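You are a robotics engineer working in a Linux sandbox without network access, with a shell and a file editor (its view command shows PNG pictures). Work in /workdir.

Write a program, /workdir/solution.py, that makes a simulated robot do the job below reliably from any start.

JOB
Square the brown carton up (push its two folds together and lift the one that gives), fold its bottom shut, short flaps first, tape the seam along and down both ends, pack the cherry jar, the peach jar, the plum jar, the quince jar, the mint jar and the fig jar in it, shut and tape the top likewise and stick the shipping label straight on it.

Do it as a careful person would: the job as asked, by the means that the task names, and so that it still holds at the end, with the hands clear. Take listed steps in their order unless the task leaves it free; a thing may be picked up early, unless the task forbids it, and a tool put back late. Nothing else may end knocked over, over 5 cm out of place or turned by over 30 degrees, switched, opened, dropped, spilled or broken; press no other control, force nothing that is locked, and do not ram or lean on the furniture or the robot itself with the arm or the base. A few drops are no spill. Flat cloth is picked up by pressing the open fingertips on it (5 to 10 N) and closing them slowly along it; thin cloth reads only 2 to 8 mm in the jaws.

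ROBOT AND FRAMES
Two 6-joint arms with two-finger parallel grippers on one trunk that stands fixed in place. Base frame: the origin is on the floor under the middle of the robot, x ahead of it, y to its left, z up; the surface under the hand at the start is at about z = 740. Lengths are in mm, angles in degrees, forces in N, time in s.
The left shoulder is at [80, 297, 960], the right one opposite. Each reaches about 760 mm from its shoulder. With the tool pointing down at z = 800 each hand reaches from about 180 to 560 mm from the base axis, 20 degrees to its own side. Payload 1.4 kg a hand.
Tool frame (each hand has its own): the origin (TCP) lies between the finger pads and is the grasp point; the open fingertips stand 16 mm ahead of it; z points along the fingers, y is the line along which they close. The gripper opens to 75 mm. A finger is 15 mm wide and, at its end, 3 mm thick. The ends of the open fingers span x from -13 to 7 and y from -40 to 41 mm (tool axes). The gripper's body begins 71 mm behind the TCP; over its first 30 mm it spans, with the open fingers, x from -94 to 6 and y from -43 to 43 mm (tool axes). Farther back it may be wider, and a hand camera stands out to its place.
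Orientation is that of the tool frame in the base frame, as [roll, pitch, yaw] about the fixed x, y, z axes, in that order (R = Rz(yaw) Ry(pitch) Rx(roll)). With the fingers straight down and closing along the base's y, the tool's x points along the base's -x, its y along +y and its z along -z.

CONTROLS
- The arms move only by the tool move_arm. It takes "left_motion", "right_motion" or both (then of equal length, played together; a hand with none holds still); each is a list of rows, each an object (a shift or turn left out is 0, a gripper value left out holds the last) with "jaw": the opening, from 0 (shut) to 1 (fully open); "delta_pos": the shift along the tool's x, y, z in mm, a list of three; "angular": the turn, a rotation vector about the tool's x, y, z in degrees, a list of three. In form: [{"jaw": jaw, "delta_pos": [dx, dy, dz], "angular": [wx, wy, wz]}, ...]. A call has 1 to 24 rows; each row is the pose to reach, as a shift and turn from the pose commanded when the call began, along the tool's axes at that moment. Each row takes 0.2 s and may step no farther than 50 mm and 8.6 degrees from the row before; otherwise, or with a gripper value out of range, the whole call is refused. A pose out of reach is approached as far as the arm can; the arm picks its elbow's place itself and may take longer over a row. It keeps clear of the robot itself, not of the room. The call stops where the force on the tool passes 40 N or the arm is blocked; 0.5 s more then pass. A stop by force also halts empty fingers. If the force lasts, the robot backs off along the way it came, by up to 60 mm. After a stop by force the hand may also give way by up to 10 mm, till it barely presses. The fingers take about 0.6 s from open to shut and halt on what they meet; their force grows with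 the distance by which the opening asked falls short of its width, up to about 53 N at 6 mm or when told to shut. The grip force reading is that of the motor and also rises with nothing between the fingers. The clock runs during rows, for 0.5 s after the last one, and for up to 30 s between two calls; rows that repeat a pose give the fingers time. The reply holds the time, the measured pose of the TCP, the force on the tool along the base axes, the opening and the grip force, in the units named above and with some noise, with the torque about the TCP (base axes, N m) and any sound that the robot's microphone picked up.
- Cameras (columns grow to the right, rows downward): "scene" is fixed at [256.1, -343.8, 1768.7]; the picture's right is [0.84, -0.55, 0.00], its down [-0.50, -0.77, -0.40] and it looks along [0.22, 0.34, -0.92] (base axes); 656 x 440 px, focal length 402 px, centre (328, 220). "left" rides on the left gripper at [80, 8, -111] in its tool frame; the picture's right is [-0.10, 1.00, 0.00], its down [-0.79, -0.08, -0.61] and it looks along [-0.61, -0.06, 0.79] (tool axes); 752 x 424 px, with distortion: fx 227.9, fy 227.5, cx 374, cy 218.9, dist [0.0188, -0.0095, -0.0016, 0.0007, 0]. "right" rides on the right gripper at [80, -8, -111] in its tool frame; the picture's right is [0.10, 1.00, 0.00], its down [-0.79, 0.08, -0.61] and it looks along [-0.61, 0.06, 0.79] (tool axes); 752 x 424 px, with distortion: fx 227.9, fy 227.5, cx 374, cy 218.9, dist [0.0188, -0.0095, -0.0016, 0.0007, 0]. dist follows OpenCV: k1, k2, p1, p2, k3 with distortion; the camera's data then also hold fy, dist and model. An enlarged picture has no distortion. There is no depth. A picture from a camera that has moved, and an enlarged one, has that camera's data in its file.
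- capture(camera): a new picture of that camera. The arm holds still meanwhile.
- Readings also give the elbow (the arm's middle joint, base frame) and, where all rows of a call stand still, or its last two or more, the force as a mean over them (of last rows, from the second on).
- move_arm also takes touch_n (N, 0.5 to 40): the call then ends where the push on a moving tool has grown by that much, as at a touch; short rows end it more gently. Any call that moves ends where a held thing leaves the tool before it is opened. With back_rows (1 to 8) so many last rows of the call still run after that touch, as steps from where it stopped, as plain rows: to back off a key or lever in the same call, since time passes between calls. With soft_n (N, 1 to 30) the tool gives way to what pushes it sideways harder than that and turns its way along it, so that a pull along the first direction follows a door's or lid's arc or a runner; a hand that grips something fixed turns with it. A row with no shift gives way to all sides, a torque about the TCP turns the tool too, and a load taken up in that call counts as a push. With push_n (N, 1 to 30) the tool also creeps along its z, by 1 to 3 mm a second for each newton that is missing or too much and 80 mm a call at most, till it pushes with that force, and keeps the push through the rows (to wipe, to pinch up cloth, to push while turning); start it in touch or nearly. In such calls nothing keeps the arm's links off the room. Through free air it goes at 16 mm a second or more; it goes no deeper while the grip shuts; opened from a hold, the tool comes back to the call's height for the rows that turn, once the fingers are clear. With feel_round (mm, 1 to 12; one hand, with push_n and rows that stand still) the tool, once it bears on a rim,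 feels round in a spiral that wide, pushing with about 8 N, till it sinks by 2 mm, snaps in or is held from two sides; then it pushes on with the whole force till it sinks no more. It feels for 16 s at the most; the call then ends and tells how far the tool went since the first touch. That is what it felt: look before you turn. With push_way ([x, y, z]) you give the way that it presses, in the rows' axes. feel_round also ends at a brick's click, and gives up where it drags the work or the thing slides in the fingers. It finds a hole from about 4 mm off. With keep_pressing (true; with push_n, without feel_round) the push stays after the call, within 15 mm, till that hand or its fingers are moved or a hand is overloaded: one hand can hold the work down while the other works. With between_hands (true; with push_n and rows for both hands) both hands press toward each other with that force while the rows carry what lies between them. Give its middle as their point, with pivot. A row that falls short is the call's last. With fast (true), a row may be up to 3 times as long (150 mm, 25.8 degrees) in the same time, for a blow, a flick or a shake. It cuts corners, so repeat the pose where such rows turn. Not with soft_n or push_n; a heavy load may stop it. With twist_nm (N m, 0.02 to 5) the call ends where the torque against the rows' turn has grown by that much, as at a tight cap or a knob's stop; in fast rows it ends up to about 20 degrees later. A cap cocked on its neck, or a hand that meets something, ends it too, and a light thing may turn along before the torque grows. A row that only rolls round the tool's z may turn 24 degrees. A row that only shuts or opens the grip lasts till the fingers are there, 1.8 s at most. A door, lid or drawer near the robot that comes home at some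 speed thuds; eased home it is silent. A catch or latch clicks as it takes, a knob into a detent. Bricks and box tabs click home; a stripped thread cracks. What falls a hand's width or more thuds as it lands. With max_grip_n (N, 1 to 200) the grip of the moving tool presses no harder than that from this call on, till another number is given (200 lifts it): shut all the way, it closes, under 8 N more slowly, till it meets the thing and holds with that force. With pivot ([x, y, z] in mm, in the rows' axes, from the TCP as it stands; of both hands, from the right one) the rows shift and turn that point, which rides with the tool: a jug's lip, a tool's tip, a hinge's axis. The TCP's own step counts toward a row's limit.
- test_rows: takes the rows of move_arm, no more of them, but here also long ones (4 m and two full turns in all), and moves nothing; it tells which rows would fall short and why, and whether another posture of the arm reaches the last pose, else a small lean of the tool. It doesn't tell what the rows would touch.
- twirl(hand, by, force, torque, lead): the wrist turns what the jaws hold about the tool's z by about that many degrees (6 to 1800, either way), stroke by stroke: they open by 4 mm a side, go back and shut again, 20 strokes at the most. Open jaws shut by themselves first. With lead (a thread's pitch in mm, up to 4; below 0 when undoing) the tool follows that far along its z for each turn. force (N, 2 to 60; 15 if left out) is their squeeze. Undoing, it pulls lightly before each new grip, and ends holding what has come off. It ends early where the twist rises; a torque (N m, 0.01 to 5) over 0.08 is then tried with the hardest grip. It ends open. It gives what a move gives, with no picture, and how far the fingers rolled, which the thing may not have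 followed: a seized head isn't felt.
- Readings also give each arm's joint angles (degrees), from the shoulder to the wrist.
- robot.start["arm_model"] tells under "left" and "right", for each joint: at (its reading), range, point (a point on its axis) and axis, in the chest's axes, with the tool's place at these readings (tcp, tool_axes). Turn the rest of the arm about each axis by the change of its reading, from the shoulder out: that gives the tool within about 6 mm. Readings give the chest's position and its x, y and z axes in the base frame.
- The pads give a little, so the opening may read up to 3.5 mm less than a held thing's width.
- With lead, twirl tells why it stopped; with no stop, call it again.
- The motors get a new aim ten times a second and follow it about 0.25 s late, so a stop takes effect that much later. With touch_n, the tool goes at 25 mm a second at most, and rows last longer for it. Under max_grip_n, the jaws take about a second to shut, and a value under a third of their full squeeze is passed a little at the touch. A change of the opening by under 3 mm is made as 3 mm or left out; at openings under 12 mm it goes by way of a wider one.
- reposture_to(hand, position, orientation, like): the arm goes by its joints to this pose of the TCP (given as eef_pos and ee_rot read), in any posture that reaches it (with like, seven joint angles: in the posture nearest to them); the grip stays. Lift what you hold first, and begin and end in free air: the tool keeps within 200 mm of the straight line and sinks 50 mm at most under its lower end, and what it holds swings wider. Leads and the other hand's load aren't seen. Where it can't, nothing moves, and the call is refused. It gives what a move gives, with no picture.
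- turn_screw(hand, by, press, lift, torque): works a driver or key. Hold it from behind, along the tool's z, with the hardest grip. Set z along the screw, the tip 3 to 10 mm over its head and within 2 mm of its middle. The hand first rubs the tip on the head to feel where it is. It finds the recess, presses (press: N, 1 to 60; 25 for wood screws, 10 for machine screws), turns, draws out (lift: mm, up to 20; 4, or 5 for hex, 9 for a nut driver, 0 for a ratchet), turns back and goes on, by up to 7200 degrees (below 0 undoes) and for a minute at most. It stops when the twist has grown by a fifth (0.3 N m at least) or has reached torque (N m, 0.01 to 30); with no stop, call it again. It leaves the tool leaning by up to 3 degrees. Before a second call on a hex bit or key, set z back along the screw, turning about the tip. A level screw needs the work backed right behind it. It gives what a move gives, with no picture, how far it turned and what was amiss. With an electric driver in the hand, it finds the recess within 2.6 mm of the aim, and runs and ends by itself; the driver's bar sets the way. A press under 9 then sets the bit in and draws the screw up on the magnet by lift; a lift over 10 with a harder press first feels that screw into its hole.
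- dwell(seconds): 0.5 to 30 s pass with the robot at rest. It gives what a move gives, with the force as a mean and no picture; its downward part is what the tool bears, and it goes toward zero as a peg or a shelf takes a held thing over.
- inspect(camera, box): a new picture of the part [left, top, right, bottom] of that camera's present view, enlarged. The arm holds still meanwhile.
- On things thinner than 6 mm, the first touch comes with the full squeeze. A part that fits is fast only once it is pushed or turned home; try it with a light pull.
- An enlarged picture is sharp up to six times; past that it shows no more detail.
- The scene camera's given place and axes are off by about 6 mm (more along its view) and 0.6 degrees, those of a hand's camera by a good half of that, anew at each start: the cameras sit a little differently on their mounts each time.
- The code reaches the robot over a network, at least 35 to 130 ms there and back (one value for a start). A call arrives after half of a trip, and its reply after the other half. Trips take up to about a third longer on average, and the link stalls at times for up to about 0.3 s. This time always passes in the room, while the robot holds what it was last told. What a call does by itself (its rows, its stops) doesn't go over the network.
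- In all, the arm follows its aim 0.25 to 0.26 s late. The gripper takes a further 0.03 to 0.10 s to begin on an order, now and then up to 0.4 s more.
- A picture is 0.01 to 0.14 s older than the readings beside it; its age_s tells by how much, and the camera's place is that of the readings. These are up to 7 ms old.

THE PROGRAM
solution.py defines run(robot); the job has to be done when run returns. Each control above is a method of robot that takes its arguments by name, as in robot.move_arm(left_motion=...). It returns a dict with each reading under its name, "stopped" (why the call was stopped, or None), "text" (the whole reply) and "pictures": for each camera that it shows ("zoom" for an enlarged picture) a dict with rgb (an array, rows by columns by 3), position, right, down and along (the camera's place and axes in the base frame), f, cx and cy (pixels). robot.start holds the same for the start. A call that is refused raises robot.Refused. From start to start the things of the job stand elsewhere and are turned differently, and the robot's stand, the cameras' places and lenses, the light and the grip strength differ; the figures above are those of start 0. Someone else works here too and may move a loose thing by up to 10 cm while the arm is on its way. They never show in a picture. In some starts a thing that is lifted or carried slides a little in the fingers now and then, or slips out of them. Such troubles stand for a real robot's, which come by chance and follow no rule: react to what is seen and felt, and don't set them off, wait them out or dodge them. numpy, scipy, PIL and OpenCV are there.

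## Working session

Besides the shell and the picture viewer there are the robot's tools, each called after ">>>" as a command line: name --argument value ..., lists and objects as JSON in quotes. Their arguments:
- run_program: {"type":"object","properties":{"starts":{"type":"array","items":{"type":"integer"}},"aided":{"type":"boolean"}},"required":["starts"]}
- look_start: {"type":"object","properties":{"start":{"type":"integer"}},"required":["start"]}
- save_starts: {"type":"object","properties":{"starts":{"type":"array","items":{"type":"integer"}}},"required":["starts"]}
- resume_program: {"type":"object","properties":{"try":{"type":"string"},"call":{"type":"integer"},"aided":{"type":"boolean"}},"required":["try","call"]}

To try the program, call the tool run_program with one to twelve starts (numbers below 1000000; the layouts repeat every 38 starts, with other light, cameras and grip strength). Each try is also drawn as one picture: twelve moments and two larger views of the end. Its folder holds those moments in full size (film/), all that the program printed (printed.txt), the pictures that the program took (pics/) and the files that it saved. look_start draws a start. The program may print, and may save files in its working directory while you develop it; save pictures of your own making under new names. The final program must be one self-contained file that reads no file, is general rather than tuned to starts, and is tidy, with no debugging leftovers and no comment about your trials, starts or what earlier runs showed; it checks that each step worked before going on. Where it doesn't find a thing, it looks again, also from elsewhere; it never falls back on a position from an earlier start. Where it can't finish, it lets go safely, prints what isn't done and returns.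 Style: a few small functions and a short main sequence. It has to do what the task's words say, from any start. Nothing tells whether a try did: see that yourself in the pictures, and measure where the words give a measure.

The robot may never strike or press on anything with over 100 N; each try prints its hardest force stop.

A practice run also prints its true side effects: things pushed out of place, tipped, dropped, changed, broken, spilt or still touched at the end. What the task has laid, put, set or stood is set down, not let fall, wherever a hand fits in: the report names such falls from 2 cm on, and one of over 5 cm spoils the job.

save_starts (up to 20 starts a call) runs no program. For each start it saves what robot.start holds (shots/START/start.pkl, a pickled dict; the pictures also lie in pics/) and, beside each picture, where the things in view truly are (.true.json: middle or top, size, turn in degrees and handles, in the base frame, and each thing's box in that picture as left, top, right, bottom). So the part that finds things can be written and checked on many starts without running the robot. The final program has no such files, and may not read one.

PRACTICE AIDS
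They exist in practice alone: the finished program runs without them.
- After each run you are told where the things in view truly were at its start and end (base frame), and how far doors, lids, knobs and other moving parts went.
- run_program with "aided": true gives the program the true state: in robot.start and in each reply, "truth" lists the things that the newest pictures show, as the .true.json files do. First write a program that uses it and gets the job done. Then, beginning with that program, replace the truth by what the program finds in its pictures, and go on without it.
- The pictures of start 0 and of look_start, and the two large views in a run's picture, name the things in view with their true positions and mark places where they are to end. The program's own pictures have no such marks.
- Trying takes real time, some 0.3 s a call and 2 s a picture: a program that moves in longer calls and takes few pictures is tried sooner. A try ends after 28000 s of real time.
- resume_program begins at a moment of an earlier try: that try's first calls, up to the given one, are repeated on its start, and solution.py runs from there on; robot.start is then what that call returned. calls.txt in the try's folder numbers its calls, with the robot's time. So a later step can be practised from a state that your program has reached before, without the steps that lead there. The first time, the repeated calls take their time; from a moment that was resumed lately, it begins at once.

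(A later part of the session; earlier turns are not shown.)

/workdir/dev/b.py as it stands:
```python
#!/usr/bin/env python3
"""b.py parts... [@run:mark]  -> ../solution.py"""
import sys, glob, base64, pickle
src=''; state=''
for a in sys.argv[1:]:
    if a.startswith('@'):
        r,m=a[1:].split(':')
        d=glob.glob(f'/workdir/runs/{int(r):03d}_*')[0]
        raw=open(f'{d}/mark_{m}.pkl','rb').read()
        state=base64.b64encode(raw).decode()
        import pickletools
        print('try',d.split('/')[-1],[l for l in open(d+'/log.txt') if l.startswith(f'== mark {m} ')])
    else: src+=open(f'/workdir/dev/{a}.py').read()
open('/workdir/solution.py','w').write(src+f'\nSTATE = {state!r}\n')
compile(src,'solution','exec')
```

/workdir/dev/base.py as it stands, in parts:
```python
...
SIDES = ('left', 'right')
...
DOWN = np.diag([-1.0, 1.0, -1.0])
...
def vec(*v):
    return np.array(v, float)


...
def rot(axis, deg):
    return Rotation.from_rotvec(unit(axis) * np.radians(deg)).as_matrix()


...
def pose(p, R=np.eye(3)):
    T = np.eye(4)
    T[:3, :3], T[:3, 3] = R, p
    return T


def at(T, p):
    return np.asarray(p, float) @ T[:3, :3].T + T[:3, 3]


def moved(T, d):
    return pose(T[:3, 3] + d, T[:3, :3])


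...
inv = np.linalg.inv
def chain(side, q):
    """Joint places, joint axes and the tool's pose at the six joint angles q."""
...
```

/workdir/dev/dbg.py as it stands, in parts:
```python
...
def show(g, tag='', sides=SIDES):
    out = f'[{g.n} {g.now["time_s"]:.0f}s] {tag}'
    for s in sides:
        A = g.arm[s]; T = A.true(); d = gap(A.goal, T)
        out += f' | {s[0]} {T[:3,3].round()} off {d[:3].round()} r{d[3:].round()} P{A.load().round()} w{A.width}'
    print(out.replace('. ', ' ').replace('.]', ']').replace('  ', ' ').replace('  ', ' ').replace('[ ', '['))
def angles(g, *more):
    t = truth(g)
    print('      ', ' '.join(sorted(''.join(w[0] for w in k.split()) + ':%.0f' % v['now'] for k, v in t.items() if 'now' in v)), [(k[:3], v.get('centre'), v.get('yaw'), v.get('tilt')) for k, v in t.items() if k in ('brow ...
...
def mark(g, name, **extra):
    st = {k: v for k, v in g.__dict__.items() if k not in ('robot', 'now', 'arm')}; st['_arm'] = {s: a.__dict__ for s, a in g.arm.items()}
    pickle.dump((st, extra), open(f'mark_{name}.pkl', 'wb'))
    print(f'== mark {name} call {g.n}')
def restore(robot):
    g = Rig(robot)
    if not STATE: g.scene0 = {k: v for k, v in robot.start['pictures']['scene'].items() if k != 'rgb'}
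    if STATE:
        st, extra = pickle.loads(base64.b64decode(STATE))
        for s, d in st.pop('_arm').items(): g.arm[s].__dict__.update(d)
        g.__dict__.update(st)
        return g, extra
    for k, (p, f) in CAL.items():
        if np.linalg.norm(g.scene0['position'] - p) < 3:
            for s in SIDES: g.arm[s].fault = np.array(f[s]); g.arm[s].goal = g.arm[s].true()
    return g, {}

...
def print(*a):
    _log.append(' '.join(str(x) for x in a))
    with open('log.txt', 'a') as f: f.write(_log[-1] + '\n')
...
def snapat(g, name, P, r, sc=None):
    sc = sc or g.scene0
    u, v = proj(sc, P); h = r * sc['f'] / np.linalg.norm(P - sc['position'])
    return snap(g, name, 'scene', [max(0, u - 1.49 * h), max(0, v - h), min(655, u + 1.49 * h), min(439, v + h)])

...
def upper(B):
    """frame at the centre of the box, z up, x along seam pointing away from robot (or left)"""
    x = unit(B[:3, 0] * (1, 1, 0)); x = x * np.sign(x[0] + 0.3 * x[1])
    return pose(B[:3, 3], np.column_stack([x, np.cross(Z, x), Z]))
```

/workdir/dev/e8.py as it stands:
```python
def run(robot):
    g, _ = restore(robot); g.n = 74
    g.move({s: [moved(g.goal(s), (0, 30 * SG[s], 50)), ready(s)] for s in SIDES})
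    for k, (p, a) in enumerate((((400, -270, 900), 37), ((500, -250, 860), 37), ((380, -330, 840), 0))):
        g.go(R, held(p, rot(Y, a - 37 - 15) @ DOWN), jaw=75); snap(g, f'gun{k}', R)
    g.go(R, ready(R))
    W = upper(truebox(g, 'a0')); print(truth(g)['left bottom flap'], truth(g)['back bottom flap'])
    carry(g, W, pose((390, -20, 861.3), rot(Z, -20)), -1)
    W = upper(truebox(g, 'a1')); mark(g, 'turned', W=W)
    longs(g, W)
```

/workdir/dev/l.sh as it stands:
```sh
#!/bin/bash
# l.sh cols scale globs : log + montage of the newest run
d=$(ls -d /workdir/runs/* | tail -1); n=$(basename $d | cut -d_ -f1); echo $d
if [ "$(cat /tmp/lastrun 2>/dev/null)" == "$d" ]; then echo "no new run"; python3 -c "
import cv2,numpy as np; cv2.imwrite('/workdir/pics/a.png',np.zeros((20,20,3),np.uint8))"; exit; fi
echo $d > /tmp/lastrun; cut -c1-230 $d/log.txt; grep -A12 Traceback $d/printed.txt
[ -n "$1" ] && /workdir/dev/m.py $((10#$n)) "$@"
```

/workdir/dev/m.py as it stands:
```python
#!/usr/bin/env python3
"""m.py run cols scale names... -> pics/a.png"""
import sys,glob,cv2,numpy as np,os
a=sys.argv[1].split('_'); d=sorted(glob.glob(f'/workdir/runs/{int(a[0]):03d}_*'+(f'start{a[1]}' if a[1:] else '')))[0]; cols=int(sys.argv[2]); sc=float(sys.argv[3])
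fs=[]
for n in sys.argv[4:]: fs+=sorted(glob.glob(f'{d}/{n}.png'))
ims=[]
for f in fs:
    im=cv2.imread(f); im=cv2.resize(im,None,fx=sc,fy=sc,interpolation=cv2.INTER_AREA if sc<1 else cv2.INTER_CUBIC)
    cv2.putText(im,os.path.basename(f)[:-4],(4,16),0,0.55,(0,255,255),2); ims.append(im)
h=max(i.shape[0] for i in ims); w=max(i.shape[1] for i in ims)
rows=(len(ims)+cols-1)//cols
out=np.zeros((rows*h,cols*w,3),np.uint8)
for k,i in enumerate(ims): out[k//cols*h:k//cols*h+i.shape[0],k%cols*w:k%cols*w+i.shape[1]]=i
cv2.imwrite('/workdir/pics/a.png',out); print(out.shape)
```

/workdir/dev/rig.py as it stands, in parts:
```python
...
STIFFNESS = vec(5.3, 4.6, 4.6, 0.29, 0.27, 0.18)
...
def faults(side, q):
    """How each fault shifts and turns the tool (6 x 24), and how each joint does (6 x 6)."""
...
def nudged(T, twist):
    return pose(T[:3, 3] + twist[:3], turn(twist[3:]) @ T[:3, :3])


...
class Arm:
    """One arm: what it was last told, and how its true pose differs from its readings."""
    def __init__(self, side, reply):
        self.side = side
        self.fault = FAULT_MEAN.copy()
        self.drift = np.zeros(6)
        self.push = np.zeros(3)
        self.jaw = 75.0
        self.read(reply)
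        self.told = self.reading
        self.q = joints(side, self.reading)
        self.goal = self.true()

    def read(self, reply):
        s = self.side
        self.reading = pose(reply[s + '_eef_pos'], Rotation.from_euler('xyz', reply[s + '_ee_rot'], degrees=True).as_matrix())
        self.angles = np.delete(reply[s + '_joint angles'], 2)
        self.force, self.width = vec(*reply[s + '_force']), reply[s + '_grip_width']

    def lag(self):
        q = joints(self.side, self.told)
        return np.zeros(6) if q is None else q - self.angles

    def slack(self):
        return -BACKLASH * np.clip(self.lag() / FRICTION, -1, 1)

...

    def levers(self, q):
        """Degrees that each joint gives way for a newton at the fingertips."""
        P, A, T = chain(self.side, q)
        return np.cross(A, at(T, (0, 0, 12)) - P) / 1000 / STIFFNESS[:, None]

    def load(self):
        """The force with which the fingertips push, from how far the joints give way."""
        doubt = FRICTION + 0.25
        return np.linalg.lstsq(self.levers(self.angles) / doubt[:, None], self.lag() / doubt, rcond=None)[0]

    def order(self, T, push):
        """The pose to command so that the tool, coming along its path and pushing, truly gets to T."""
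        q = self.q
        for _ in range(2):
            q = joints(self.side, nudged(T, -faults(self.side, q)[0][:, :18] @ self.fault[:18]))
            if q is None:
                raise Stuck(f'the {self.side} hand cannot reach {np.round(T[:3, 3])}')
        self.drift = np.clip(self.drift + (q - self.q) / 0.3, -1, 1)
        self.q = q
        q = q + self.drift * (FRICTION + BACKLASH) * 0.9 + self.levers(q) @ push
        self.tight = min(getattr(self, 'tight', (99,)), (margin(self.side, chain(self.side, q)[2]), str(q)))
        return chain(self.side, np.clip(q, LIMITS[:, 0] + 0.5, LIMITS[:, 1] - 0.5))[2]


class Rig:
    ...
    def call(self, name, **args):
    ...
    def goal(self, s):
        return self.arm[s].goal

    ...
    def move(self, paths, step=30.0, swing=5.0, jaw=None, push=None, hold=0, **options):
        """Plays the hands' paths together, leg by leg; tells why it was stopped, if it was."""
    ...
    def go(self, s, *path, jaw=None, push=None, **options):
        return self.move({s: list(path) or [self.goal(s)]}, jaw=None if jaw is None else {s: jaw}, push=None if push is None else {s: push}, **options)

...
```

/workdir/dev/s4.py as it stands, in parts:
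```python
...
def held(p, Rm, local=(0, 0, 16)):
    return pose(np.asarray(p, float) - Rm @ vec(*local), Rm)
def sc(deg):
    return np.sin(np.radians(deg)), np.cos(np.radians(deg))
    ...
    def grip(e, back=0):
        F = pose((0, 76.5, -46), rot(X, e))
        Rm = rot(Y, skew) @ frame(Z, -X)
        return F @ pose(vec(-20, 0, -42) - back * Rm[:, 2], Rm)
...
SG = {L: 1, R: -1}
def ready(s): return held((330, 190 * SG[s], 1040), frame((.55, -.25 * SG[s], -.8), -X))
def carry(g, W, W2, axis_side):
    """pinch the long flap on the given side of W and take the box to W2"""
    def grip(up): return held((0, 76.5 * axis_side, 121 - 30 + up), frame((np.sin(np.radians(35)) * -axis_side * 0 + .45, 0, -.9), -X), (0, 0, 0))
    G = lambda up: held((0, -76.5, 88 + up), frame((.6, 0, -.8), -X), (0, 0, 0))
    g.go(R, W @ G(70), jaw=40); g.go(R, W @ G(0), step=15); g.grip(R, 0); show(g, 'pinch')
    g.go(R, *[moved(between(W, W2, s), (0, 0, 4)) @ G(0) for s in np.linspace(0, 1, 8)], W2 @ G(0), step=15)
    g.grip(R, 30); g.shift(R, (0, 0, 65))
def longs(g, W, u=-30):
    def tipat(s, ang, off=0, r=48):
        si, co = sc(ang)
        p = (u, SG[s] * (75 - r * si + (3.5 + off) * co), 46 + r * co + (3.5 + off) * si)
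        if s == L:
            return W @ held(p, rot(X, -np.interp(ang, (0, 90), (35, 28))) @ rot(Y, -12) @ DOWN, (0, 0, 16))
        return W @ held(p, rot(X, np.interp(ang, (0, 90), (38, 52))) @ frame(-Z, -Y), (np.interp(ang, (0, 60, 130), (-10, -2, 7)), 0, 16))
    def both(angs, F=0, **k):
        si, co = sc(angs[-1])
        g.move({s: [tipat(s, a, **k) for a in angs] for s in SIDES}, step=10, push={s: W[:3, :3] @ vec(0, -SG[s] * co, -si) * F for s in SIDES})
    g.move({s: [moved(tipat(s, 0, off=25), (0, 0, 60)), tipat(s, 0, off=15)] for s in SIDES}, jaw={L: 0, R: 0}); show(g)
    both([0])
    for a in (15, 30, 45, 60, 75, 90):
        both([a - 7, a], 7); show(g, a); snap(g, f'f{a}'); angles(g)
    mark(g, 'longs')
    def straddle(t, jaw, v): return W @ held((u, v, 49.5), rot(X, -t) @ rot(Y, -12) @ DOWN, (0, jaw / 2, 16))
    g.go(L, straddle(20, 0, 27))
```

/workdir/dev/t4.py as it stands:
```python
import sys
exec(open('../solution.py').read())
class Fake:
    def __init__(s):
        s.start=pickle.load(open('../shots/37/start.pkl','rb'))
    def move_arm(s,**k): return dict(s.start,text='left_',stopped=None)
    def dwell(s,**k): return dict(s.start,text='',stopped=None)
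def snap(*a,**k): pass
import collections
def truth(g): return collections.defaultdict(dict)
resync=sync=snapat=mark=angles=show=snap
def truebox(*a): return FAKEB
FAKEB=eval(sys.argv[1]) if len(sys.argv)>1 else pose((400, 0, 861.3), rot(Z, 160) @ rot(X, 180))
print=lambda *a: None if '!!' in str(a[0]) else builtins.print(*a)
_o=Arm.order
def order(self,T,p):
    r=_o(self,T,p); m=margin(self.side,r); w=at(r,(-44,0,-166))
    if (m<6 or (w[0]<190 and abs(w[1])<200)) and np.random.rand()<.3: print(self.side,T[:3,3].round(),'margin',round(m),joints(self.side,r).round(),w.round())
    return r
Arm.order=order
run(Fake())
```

```bash
cd /workdir/dev; ./l.sh; cat > ortho.py <<'EOF'
import sys,pickle,cv2,numpy as np
src=open('base.py').read()+open('rig.py').read(); exec(src)
d=pickle.load(open(sys.argv[1],'rb')); p=d['pic']; z=float(sys.argv[2]); x0,x1,y0,y1=map(float,sys.argv[3:7]); k=float(sys.argv[7])
C=pose(p['position'],np.column_stack([p['right'],p['down'],p['along']]))
if 'dist' in p:
    s=sys.argv[8]; A=Arm.__new__(Arm); A.__dict__.update(d['arm'][s]); F,J=faults(s,A.angles)
    T=nudged(A.reading,F@A.fault+J@A.slack()); C=T@inv(A.reading)@C
xs,ys=np.meshgrid(np.arange(x0,x1,1/k),np.arange(y1,y0,-1/k)); P=np.stack([xs,ys,0*xs+z],-1).reshape(-1,3)
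Q=at(inv(C),P); K=np.array([[p.get('fx',p['f']),0,p['cx']],[0,p.get('fy',p['f']),p['cy']],[0,0,1.]])
uv=cv2.projectPoints(Q,np.zeros(3),np.zeros(3),K,np.array(p.get('dist',[0]*5),float))[0].reshape(xs.shape+(2,)).astype(np.float32)
im=cv2.remap(p['rgb'][:,:,::-1].copy(),uv[...,0],uv[...,1],cv2.INTER_CUBIC)
for x in np.arange(np.ceil(x0/50)*50,x1,50): cv2.line(im,(int((x-x0)*k),0),(int((x-x0)*k),9999),(255,255,255),1); cv2.putText(im,str(int(x)),(int((x-x0)*k)+2,12),0,.45,(0,255,255),1)
for y in np.arange(np.ceil(y0/50)*50,y1,50): cv2.line(im,(0,int((y1-y)*k)),(9999,int((y1-y)*k)),(255,255,255),1); cv2.putText(im,str(int(y)),(2,int((y1-y)*k)-2),0,.45,(0,255,255),1)
cv2.imwrite(sys.argv[-1],im); print(C[:3,3])
EOF
python3 ortho.py ../runs/029_start37/gun1.pkl 795 400 640 -330 -170 3 right /tmp/a.png; python3 ortho.py ../runs/029_start37/gun0.pkl 783 280 520 -330 -170 3 right /tmp/b.png; python3 -c "
import cv2,numpy as np; cv2.imwrite('/workdir/pics/a.png',np.hstack([cv2.imread('/tmp/b.png'),cv2.imread('/tmp/a.png')]))"
```

```text
/workdir/runs/030_start37
       bbf:-1 btf:2 bw:92 fbf:-0 ftf:-0 lbf:70 ltf:0 lw:88 rbf:70 rtf:-0 rw:88 [('bro', [319.0, -11.0, 861.0], -87.0, 90)]
       box [396.  -10.  861.3] x [ -4. 100.   0.] z [   0.    0. -100.]
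h10
       bbf:-1 bw:93 fbf:-0 lbf:84 ltf:0 lw:87 rbf:82 rtf:-0 rw:87 [('bro', [319.0, -10.0, 861.0], -87.0, 90)]
h20
       bbf:-1 bw:93 fbf:-0 ftf:0 lbf:84 ltf:0 lw:87 rbf:83 rtf:-0 rw:87 [('bro', [320.0, -10.0, 861.0], -87.0, 90)]
h30
       bbf:-1 btf:1 bw:93 fbf:-0 ftf:0 lbf:85 ltf:0 lw:87 rbf:83 rtf:-0 rw:87 [('bro', [320.0, -10.0, 861.0], -87.0, 90)]
h60
       bbf:-1 bw:93 fbf:-0 ftf:0 lbf:85 ltf:0 lw:87 rbf:84 rtf:-0 rw:87 [('bro', [320.0, -10.0, 861.0], -87.0, 90)]
== mark h60 call 92
h120
       bbf:-1 bw:93 fbf:-0 ftf:0 lbf:85 ltf:0 lw:87 rbf:84 rtf:-0 rw:87 [('bro', [321.0, -10.0, 861.0], -87.0, 90)]
later
       bbf:-1 bw:93 fbf:-0 ftf:0 lbf:85 ltf:0 lw:87 rbf:84 rtf:-0 rw:87 [('bro', [321.0, -10.0, 861.0], -87.0, 90)]
== mark shorts call 101
[ 392.87846103 -256.36752414  959.95317502]
[ 293.18740376 -280.60968454  999.06815395]
```

View /workdir/pics/a.png

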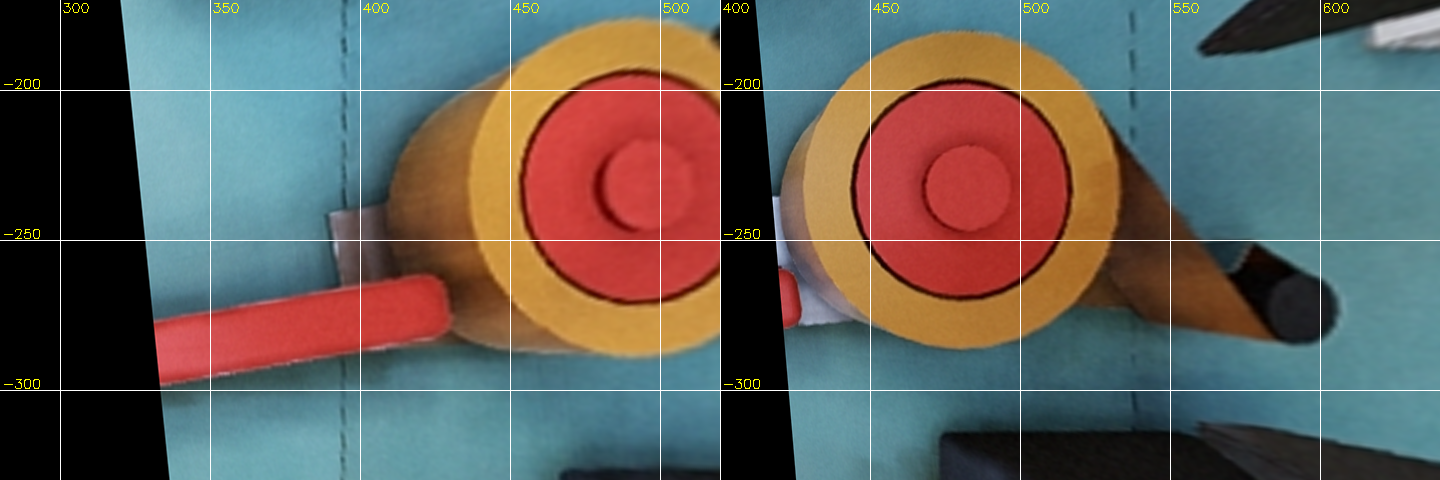

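```bash
cd /workdir/dev
python3 - <<'EOF'
s=open('e8.py').read()
a=s.index("    for k, (p, a)"); b=s.index("    W = upper")
s=s[:a]+s[b:]
s=s.replace("; g.n = 74","").replace("; print(truth(g)['left bottom flap'], truth(g)['back bottom flap'])","")
open('e8.py','w').write(s)
s=open('s4.py').read()
s=s.replace("both([a - 7, a], 7); show(g, a); snap(g, f'f{a}'); angles(g)","both([a - 7, a], 7); show(g, a); snap(g, f'f{a}'); angles(g)\n        if np.linalg.norm(g.arm[L].load()) > 22: return")
s=s.replace("    g.go(L, straddle(20, 0, 27))\n","""    g.go(L, straddle(20, 0, 27)); g.go(L, straddle(20, 50, 30), jaw=50, hold=2); show(g, 'open'); angles(g)
    g.go(L, straddle(0, 50, 30), push=(0, 0, -16), swing=3); show(g, 'level'); snap(g, 'g0'); angles(g)
    g.go(R, moved(g.goal(R), W[:3, :3] @ vec(0, -20, 25)), moved(g.goal(R), W[:3, :3] @ vec(0, -90, 90)), push=(0, 0, 0)); show(g, 'alone'); truebox(g, 'g1')
    mark(g, 'shut', W=W)
""")
open('s4.py','w').write(s)
EOF
./b.py base rig calv dbg s4 e8 @30:h60
```

```text
try 030_start37 ['== mark h60 call 92\n']
```

>>> resume_program --try "030_start37" --call 92 --aided true

```text
start 37: the program ran to its end; ended at 301 s after 30 calls; force stops 0; side effects: post carton front bottom is still touched; post carton back bottom is still touched; picture: runs/031_start37/film.png
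truly, at the start (base frame, mm): brown carton middle [440.0, 110.0, 742.0], turned -90.0 degrees; cherry jar middle [634.0, 268.0, 770.0], turned 34.0 degrees; brown carton inside top [400.0, 110.0, 818.0], turned -90.0 degrees; peach jar middle [479.0, 336.0, 770.0], turned -90.0 degrees; plum jar middle [425.0, 478.0, 770.0], turned -170.0 degrees; quince jar middle [345.0, 316.0, 770.0], turned 68.0 degrees; mint jar middle [628.0, 180.0, 770.0], turned 109.0 degrees; fig jar middle [629.0, 368.0, 770.0], turned 34.0 degrees; shipping label middle [525.0, -390.0, 815.0], turned -90.0 degrees; brown carton back bottom flap middle [356.0, -40.0, 751.0], turned to 0.0 degrees (shut 90.0, open 0.0); brown carton right bottom flap middle [360.0, -75.0, 744.0], turned to -0.0 degrees (shut 90.0, open 0.0); brown carton left bottom flap middle [360.0, 145.0, 748.0], turned to 0.0 degrees (shut 90.0, open 0.0); brown carton front bottom flap middle [356.0, 110.0, 742.0], turned to 0.0 degrees (shut 90.0, open 0.0); brown carton back wall middle [440.0, -40.0, 751.0], turned to 178.0 degrees (shut 90.0, open 0.0); brown carton right wall middle [440.0, -75.0, 744.0], turned to 2.0 degrees (shut 90.0, open 0.0); brown carton left wall middle [440.0, 145.0, 748.0], turned to 2.0 degrees (shut 90.0, open 0.0)
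truly, at the end (base frame, mm): brown carton middle [433.0, 91.0, 861.0], turned 156.0 degrees; cherry jar middle [634.0, 268.0, 770.0], turned 34.0 degrees; brown carton inside top [402.0, 21.0, 901.0], turned 156.0 degrees; mint jar middle [628.0, 180.0, 770.0], turned 109.0 degrees; fig jar middle [629.0, 368.0, 770.0], turned 34.0 degrees; shipping label middle [525.0, -390.0, 815.0], turned -90.0 degrees; brown carton right bottom flap middle [334.0, 50.0, 903.0], turned to 90.3 degrees (shut 90.0, open 0.0); brown carton back bottom flap middle [369.0, -51.0, 945.0], turned to -3.7 degrees (shut 90.0, open 0.0); brown carton front bottom flap middle [417.0, 56.0, 906.0], turned to 90.3 degrees (shut 90.0, open 0.0); brown carton back wall middle [370.0, -49.0, 861.0], turned to 90.7 degrees (shut 90.0, open 0.0); brown carton right wall middle [299.0, 66.0, 861.0], turned to 89.3 degrees (shut 90.0, open 0.0); brown carton left bottom flap middle [469.0, -8.0, 903.0], turned to 90.2 degrees (shut 90.0, open 0.0); brown carton back top flap middle [369.0, -51.0, 778.0], turned to -3.8 degrees (shut 90.0, open 0.0); brown carton left wall middle [504.0, -24.0, 861.0], turned to 89.3 degrees (shut 90.0, open 0.0); brown carton right top flap middle [299.0, 66.0, 781.0], turned to -0.0 degrees (shut 90.0, open 0.0); brown carton front top flap middle [431.0, 87.0, 777.0], turned to 7.2 degrees (shut 90.0, open 0.0)
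truly, parts that move: brown carton back bottom flap turns from 90 (shut) to 0 (open) degrees: 0 at the start, -4.1 to 13.9 on the way, -3.7 at the end; brown carton right bottom flap turns from 90 (shut) to 0 (open) degrees: -0 at the start, -0 to 138.9 on the way, 90.3 at the end; brown carton left bottom flap turns from 90 (shut) to 0 (open) degrees: 0 at the start, 0 to 139.6 on the way, 90.2 at the end; brown carton front bottom flap turns from 90 (shut) to 0 (open) degrees: 0 at the start, -0.2 to 90.3 on the way, 90.3 at the end; brown carton back wall turns from 90 (shut) to 0 (open) degrees: 178 at the start, 90.6 to 178 on the way, 90.7 at the end; brown carton right wall turns from 90 (shut) to 0 (open) degrees: 2 at the start, 2 to 89.4 on the way, 89.3 at the end; brown carton left wall turns from 90 (shut) to 0 (open) degrees: 2 at the start, 2 to 89.4 on the way, 89.3 at the end; brown carton right top flap turns from 90 (shut) to 0 (open) degrees: -0 at the start, -0 to -0 on the way, -0 at the end
```

```bash
cd /workdir/dev; ./l.sh 2 0.8 f45 f90 g0 g1
```

```text
/workdir/runs/031_start37
       bbf:-1 bw:93 fbf:-0 lbf:85 ltf:0 lw:87 rbf:84 rtf:-0 rw:87 [('bro', [320.0, -10.0, 861.0], -87.0, 90)]
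       box [397.3  -9.  861.2] x [ -5. 100.  -0.] z [   0.    0. -100.]
[97 272s] pinch | l [321 198 1051] off [0 4 -1] r[0 0 1] P[-2 1 2] w0.0 | r [474 0 949] off [-0 6 0] r[1 -0 1] P[0 -0 2] w2.5
       bbf:-1 btf:1 bw:93 fbf:-0 lbf:85 ltf:0 lw:87 rbf:84 rw:87 [('bro', [417.0, 55.0, 861.0], 160.0, 90)]
       box [386.6 -15.8 861.2] x [ 93. -36.  -0.] z [  -0.   -0. -100.]
== mark turned call 102
[103 287s] | l [390 92 969] off [-2 0 1] r[-0 1 0] P[1 -3 -3] w0.0 | r [316 -108 958] off [-3 1 -4] r[-1 1 -1] P[2 1 -1] w0.0
[105 289s] 15 | l [385 68 966] off [2 3 -2] r[1 -0 0] P[-2 -8 -4] w0.0 | r [326 -83 959] off [-3 -1 -2] r[-1 1 -1] P[3 10 -4] w0.0
       bbf:12 btf:1 bw:92 fbf:12 ftf:0 lbf:85 lw:88 rbf:84 rw:88 [('bro', [416.0, 56.0, 861.0], 159.0, 90)]
[107 290s] 30 | l [380 57 961] off [2 2 -3] r[1 -0 1] P[-1 -6 -3] w0.0 | r [324 -80 948] off [-10 -10 -10] r[-3 3 -1] P[5 13 -5] w0.0
       bbf:14 btf:-0 bw:91 fbf:30 ftf:2 lbf:85 lw:89 rbf:84 rw:89 [('bro', [417.0, 58.0, 861.0], 159.0, 90)]
[109 291s] 45 | l [378 51 953] off [3 7 -4] r[2 -1 0] P[-2 -7 -5] w0.0 | r [319 -75 934] off [-18 -17 -18] r[-5 5 -1] P[5 13 -5] w0.0
       bbf:11 btf:-0 bw:91 fbf:48 lbf:87 lw:89 rbf:86 rw:89 [('bro', [419.0, 65.0, 861.0], 159.0, 90)]
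[111 292s] 60 | l [375 47 941] off [4 11 -7] r[4 -2 1] P[-2 -7 -6] w0.0 | r [319 -74 918] off [-22 -24 -26] r[-7 7 -2] P[5 13 -4] w0.0
       bbf:4 btf:-0 bw:91 fbf:66 ftf:5 lbf:88 lw:89 rbf:88 rw:89 [('bro', [422.0, 68.0, 861.0], 157.0, 90)]
[113 293s] 75 | l [374 42 928] off [5 11 -9] r[4 -2 1] P[-1 -5 -4] w0.0 | r [326 -62 910] off [-17 -18 -23] r[-6 6 -2] P[4 10 -4] w0.0
       bbf:2 btf:-2 bw:91 fbf:85 ftf:4 lbf:89 lw:89 rbf:89 rw:89 [('bro', [428.0, 81.0, 861.0], 157.0, 90)]
[115 294s] 90 | l [372 42 920] off [4 13 -5] r[4 -1 1] P[-1 -7 -12] w0.0 | r [331 -52 908] off [-14 -11 -14] r[-3 6 -1] P[4 9 -9] w0.0
       bbf:2 btf:-8 bw:91 fbf:90 lbf:90 lw:89 rbf:90 rtf:-0 rw:89 [('bro', [433.0, 91.0, 861.0], 156.0, 90)]
== mark longs call 116
[118 297s] open | l [368 19 928] off [8 12 -6] r[4 -2 1] P[-3 -2 -5] w49.8 | r [331 -47 907] off [-13 -6 -15] r[-2 5 -1] P[1 2 -2] w0.0
       bbf:2 btf:-9 bw:91 fbf:90 lbf:90 lw:89 rbf:90 rtf:-0 rw:89 [('bro', [434.0, 95.0, 860.0], 156.0, 90)]
[119 299s] level | l [364 12 919] off [7 12 -7] r[4 -2 -0] P[-3 -1 -7] w49.8 | r [331 -47 907] off [-13 -6 -15] r[-2 5 -1] P[1 2 -2] w0.0
       bbf:-4 btf:-9 bw:91 fbf:90 lbf:90 lw:89 rbf:90 rw:89 [('bro', [434.0, 95.0, 860.0], 156.0, 90)]
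[121 301s] alone | l [362 8 921] off [5 7 -6] r[3 -2 -0] P[-3 -1 -8] w49.6 | r [318 -126 1017] off [6 -1 5] r[0 -1 -0] P[-1 2 -2] w0.0
       bbf:-4 btf:-4 bw:91 fbf:90 ftf:7 lbf:90 lw:89 rbf:90 rtf:-0 rw:89 [('bro', [433.0, 91.0, 861.0], 156.0, 90)]
       box [401.5  21.2 861.1] x [ 91. -40.   0.] z [  -0.   -0. -100.]
== mark shut call 122
(704, 1050, 3)
```

View /workdir/pics/a.png

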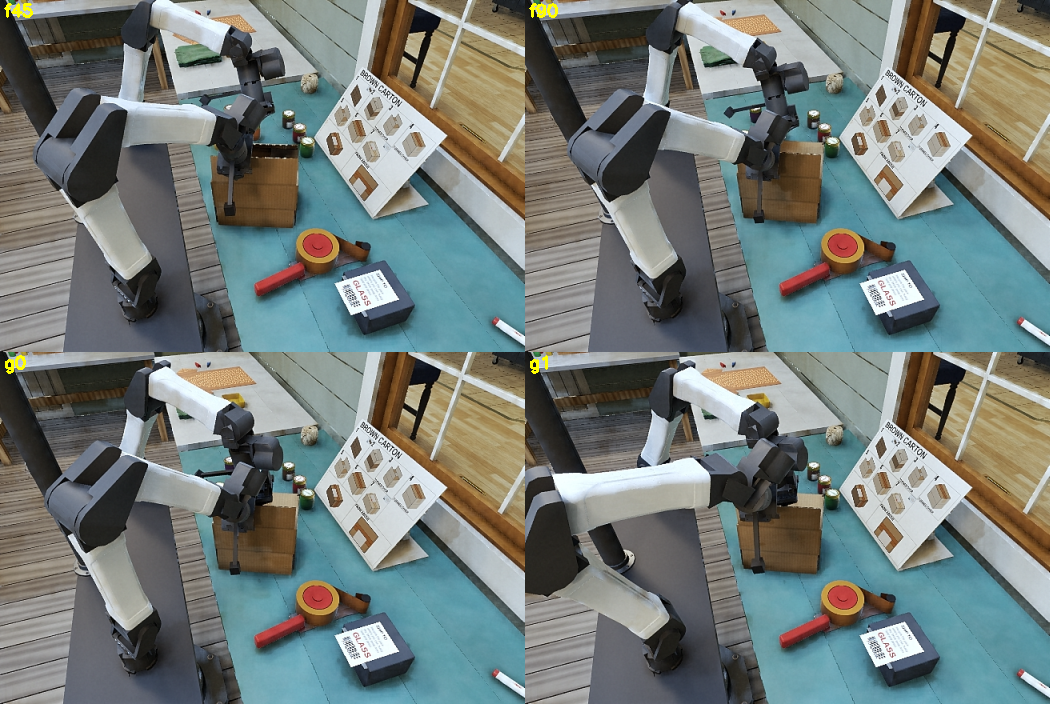

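```bash
cd /workdir/dev
python3 - <<'EOF'
s=open('rig.py').read()
s=s.replace("        self.jaw = 75.0\n","        self.jaw = 75.0\n        self.spot, self.burden = vec(0, 0, 12), (0.0, np.zeros(3))\n")
s=s.replace('''    def levers(self, q):
        """Degrees that each joint gives way for a newton at the fingertips."""
        P, A, T = chain(self.side, q)
        return np.cross(A, at(T, (0, 0, 12)) - P) / 1000 / STIFFNESS[:, None]
''','''    def levers(self, q, spot):
        """Degrees that each joint gives way for a newton at this spot of the tool."""
        P, A, T = chain(self.side, q)
        return np.cross(A, at(T, spot) - P) / 1000 / STIFFNESS[:, None]

    def sag(self, q):
        return self.burden[0] * self.levers(q, self.burden[1])[:, 2]
''')
s=s.replace("self.levers(self.angles) / doubt[:, None], self.lag() / doubt","self.levers(self.angles, self.spot) / doubt[:, None], (self.lag() - self.sag(self.angles)) / doubt")
s=s.replace("self.levers(q) @ push","self.levers(q, self.spot) @ push + self.sag(q)")
open('rig.py','w').write(s)
s=open('s4.py').read()
a=s.index("def longs(")
s=s[:a]+'''def longs(g, W, u=-10):
    def tipat(s, ang, off=0, r=57):
        si, co = sc(ang)
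        p = (u, SG[s] * (75 - r * si + (3.5 + off) * co), 46 + r * co + (3.5 + off) * si)
        return W @ held(p, rot(X, -SG[s] * np.interp(ang, (0, 90), (28, 32))) @ rot(Y, -12) @ DOWN, (0, 0, 16))
    def both(angs, F=0, **k):
        si, co = sc(angs[-1])
        g.move({s: [tipat(s, a, **k) for a in angs] for s in SIDES}, step=10, push={s: W[:3, :3] @ vec(0, -SG[s] * co, -si) * F for s in SIDES})
    g.move({s: [moved(tipat(s, 0, off=25), (0, 0, 50)), tipat(s, 0, off=15)] for s in SIDES}, jaw={L: 0, R: 0}); show(g)
    both([0])
    for a in (15, 30, 45, 60, 75, 90):
        both([a - 7, a], 9); show(g, a); snap(g, f'f{a}'); angles(g)
        if np.linalg.norm(g.arm[L].load()) > 22: return
    g.call('dwell', seconds=10)
    both([75, 60, 45], 0); both([40], 0, off=30)
    g.move({s: ready(s) for s in SIDES})

GRIP = pose((0, 0, 0), DOWN)
ROLLER = vec(232, -33, 8)
def take_gun(g, G):
    """G: frame on the handle at the height of the grip, x toward the roller"""
    g.go(R, G @ pose((0, 0, 110)) @ GRIP, jaw=60); g.go(R, G @ GRIP, step=15); show(g, 'at gun', [R]); g.grip(R, 0); show(g, 'held', [R]); print(g.arm[R].lag())
    g.go(R, G @ pose((0, 0, 80)) @ GRIP, step=10); show(g, 'lifted', [R]); print(g.arm[R].lag()); snapat(g, 'lifted', at(G, (100, 0, 80)), 170)
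'''
open('s4.py','w').write(s)
EOF
cat > e8.py <<'EOF'
def run(robot):
    g, _ = restore(robot)
    g.move({s: [moved(g.goal(s), (0, 30 * SG[s], 50)), ready(s)] for s in SIDES})
    W = upper(truebox(g, 'a0'))
    carry(g, W, pose((435, -30, 861.3), rot(Z, -20)), -1)
    W = upper(truebox(g, 'a1')); mark(g, 'turned', W=W)
    longs(g, W)
    W = upper(truebox(g, 'g0')); mark(g, 'longs', W=W)
    take_gun(g, pose((360, -281, 761), rot(Z, 10)))
    mark(g, 'gun', W=W)
EOF
./b.py base rig calv dbg s4 e8 @30:h60; python3 t4.py "pose((435,-30,861.3),rot(Z,160)@rot(X,180))" | tail
```

```text
try 030_start37 ['== mark h60 call 92\n']
left [ 460.   79. 1028.] margin 0 [19. 46. 32. 88. 62.  7.] [ 491.  150. 1180.]
[-44.6   4.3  43.9 -55.3  -5.2 -53.9]
[-44.7  -6.9  37.4 -36.   -5.2 -54.1]
```

>>> resume_program --try "030_start37" --call 92 --aided true

```text
start 37: the program ran to its end; ended at 317 s after 34 calls; force stops 0; side effects: post tape gun is still touched; picture: runs/032_start37/film.png
truly, at the start (base frame, mm): brown carton middle [440.0, 110.0, 742.0], turned -90.0 degrees; cherry jar middle [634.0, 268.0, 770.0], turned 34.0 degrees; brown carton inside top [400.0, 110.0, 818.0], turned -90.0 degrees; peach jar middle [479.0, 336.0, 770.0], turned -90.0 degrees; plum jar middle [425.0, 478.0, 770.0], turned -170.0 degrees; quince jar middle [345.0, 316.0, 770.0], turned 68.0 degrees; mint jar middle [628.0, 180.0, 770.0], turned 109.0 degrees; fig jar middle [629.0, 368.0, 770.0], turned 34.0 degrees; shipping label middle [525.0, -390.0, 815.0], turned -90.0 degrees; brown carton back bottom flap middle [356.0, -40.0, 751.0], turned to 0.0 degrees (shut 90.0, open 0.0); brown carton right bottom flap middle [360.0, -75.0,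 744.0], turned to -0.0 degrees (shut 90.0, open 0.0); brown carton left bottom flap middle [360.0, 145.0, 748.0], turned to 0.0 degrees (shut 90.0, open 0.0); brown carton front bottom flap middle [356.0, 110.0, 742.0], turned to 0.0 degrees (shut 90.0, open 0.0); brown carton back wall middle [440.0, -40.0, 751.0], turned to 178.0 degrees (shut 90.0, open 0.0); brown carton right wall middle [440.0, -75.0, 744.0], turned to 2.0 degrees (shut 90.0, open 0.0); brown carton left wall middle [440.0, 145.0, 748.0], turned to 2.0 degrees (shut 90.0, open 0.0)
truly, at the end (base frame, mm): brown carton middle [459.0, 47.0, 861.0], turned 159.0 degrees; cherry jar middle [634.0, 268.0, 770.0], turned 34.0 degrees; brown carton inside top [432.0, -25.0, 901.0], turned 159.0 degrees; peach jar middle [479.0, 336.0, 770.0], turned -90.0 degrees; plum jar middle [425.0, 478.0, 770.0], turned -170.0 degrees; quince jar middle [345.0, 316.0, 770.0], turned 68.0 degrees; mint jar middle [628.0, 180.0, 770.0], turned 109.0 degrees; fig jar middle [629.0, 368.0, 770.0], turned 34.0 degrees; shipping label middle [525.0, -390.0, 815.0], turned -90.0 degrees; red tape gun middle [439.0, -251.0, 845.0], turned 11.0 degrees; brown carton back wall middle [404.0, -97.0, 861.0], turned to 90.2 degrees (shut 90.0, open 0.0); brown carton back top flap middle [405.0, -96.0, 778.0], turned to 1.5 degrees (shut 90.0, open 0.0); label feeder middle [551.0, -390.0, 777.0], turned -90.0 degrees; brown carton back bottom flap middle [415.0, -68.0, 930.0], turned to 53.0 degrees (shut 90.0, open 0.0); brown carton right bottom flap middle [363.0, 1.0, 905.0], turned to 87.3 degrees (shut 90.0, open 0.0); brown carton front bottom flap middle [448.0, 18.0, 930.0], turned to 53.0 degrees (shut 90.0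, open 0.0)
truly, parts that move: brown carton back bottom flap turns from 90 (shut) to 0 (open) degrees: 0 at the start, -1.2 to 90.3 on the way, 53 at the end; brown carton right bottom flap turns from 90 (shut) to 0 (open) degrees: -0 at the start, -0 to 90.2 on the way, 87.3 at the end; brown carton left bottom flap turns from 90 (shut) to 0 (open) degrees: 0 at the start, 0 to 90.2 on the way, 87.3 at the end; brown carton front bottom flap turns from 90 (shut) to 0 (open) degrees: 0 at the start, -0.2 to 90.3 on the way, 53 at the end; brown carton back wall turns from 90 (shut) to 0 (open) degrees: 178 at the start, 90.2 to 178 on the way, 90.2 at the end; brown carton right wall turns from 90 (shut) to 0 (open) degrees: 2 at the start, 2 to 89.8 on the way, 89.8 at the end; brown carton left wall turns from 90 (shut) to 0 (open) degrees: 2 at the start, 2 to 89.8 on the way, 89.8 at the end; brown carton left top flap turns from 90 (shut) to 0 (open) degrees: 0 at the start, 0 to 0 on the way, 0 at the end
```

```bash
cd /workdir/dev; ./l.sh 2 0.8 f45 f90 g0 lifted
```

```text
/workdir/runs/032_start37
       bbf:-1 bw:93 fbf:-0 lbf:85 ltf:0 lw:87 rbf:84 rtf:-0 rw:87 [('bro', [320.0, -10.0, 861.0], -87.0, 90)]
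       box [397.3  -9.  861.2] x [ -5. 100.  -0.] z [   0.    0. -100.]
[97 272s] pinch | l [321 198 1052] off [0 4 -1] r[0 0 1] P[-1 1 1] w0.0 | r [475 -2 949] off [1 3 -1] r[1 -0 1] P[-0 -0 2] w2.5
       bbf:-0 btf:1 bw:92 fbf:-0 lbf:84 ltf:0 lw:88 rbf:84 rw:88 [('bro', [460.0, 45.0, 861.0], 160.0, 90)]
       box [431.  -26.4 861.2] x [ 93. -35.  -0.] z [  -0.   -0. -100.]
== mark turned call 102
   !! margin left [19.  45.2 33.6 89.4 61.9  6.1]
[103 284s] | l [450 74 980] off [-5 2 2] r[0 1 0] P[2 -3 -2] w0.0 | r [378 -120 976] off [-5 -4 -2] r[-1 1 -1] P[4 3 -4] w0.0
[105 286s] 15 | l [445 47 975] off [1 2 -2] r[1 -0 0] P[-2 -9 -2] w0.0 | r [396 -90 974] off [2 -2 -3] r[-1 -0 -1] P[4 8 -2] w0.0
       bbf:14 btf:1 bw:92 fbf:15 ftf:0 lbf:85 lw:88 rbf:84 rtf:-0 rw:88 [('bro', [461.0, 47.0, 861.0], 160.0, 90)]
[107 287s] 30 | l [438 33 969] off [-1 1 -3] r[1 0 0] P[-2 -8 -2] w0.0 | r [400 -78 968] off [2 -3 -4] r[-1 -0 -1] P[4 7 -3] w0.0
       bbf:29 btf:1 bw:90 fbf:31 ftf:0 lbf:85 lw:90 rbf:85 rw:90 [('bro', [459.0, 47.0, 861.0], 159.0, 90)]
[109 289s] 45 | l [434 21 959] off [-1 1 -4] r[1 1 -0] P[-1 -6 -2] w0.0 | r [403 -65 958] off [0 -1 -5] r[-2 -0 -1] P[2 4 -3] w0.0
       bbf:45 bw:90 fbf:46 ftf:-0 lbf:87 lw:90 rbf:87 rw:90 [('bro', [459.0, 46.0, 861.0], 159.0, 90)]
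[111 290s] 60 | l [431 12 947] off [-0 1 -5] r[1 0 0] P[-1 -4 -3] w0.0 | r [409 -56 947] off [3 -1 -5] r[-1 -0 -1] P[1 3 -4] w0.0
       bbf:62 bw:90 fbf:62 ftf:-0 lbf:88 lw:90 rbf:88 rw:90 [('bro', [459.0, 46.0, 861.0], 159.0, 90)]
[113 291s] 75 | l [429 6 934] off [-0 0 -4] r[0 0 0] P[-1 -2 -4] w0.0 | r [411 -49 931] off [3 -1 -7] r[-1 0 -1] P[-0 0 -3] w0.0
       bbf:79 btf:2 bw:90 fbf:78 ftf:-0 lbf:89 lw:90 rbf:89 rw:90 [('bro', [458.0, 46.0, 861.0], 159.0, 90)]
[115 292s] 90 | l [428 4 921] off [0 1 -3] r[0 0 1] P[-0 -2 -7] w0.0 | r [412 -48 920] off [3 -1 -4] r[-1 0 -1] P[-1 2 -7] w0.0
       bbf:90 btf:2 bw:90 fbf:90 ftf:0 lbf:90 lw:90 rbf:90 rtf:-0 rw:90 [('bro', [459.0, 47.0, 861.0], 159.0, 90)]
       bbf:53 btf:2 bw:90 fbf:53 lbf:87 lw:90 rbf:87 rtf:-0 rw:90 [('bro', [459.0, 47.0, 861.0], 159.0, 90)]
       box [431.4 -25.3 861.2] x [ 94. -35.  -0.] z [  -0.   -0. -100.]
== mark longs call 121
[123 313s] at gun | r [358 -284 761] off [-2 -3 0] r[-1 0 1] P[1 -0 -3] w59.9
[124 315s] held | r [360 -283 760] off [0 -2 -1] r[-1 -1 1] P[0 -1 -1] w21.8
[-0.1  0.5 -0.5 -0.1  0.3 -0.2]
[125 317s] lifted | r [350 -286 840] off [-10 -5 -1] r[-1 2 1] P[2 0 7] w21.8
[-0.  -0.5 -0.4 -0.5 -0.1 -0.3]
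== mark gun call 126
(704, 1050, 3)
```

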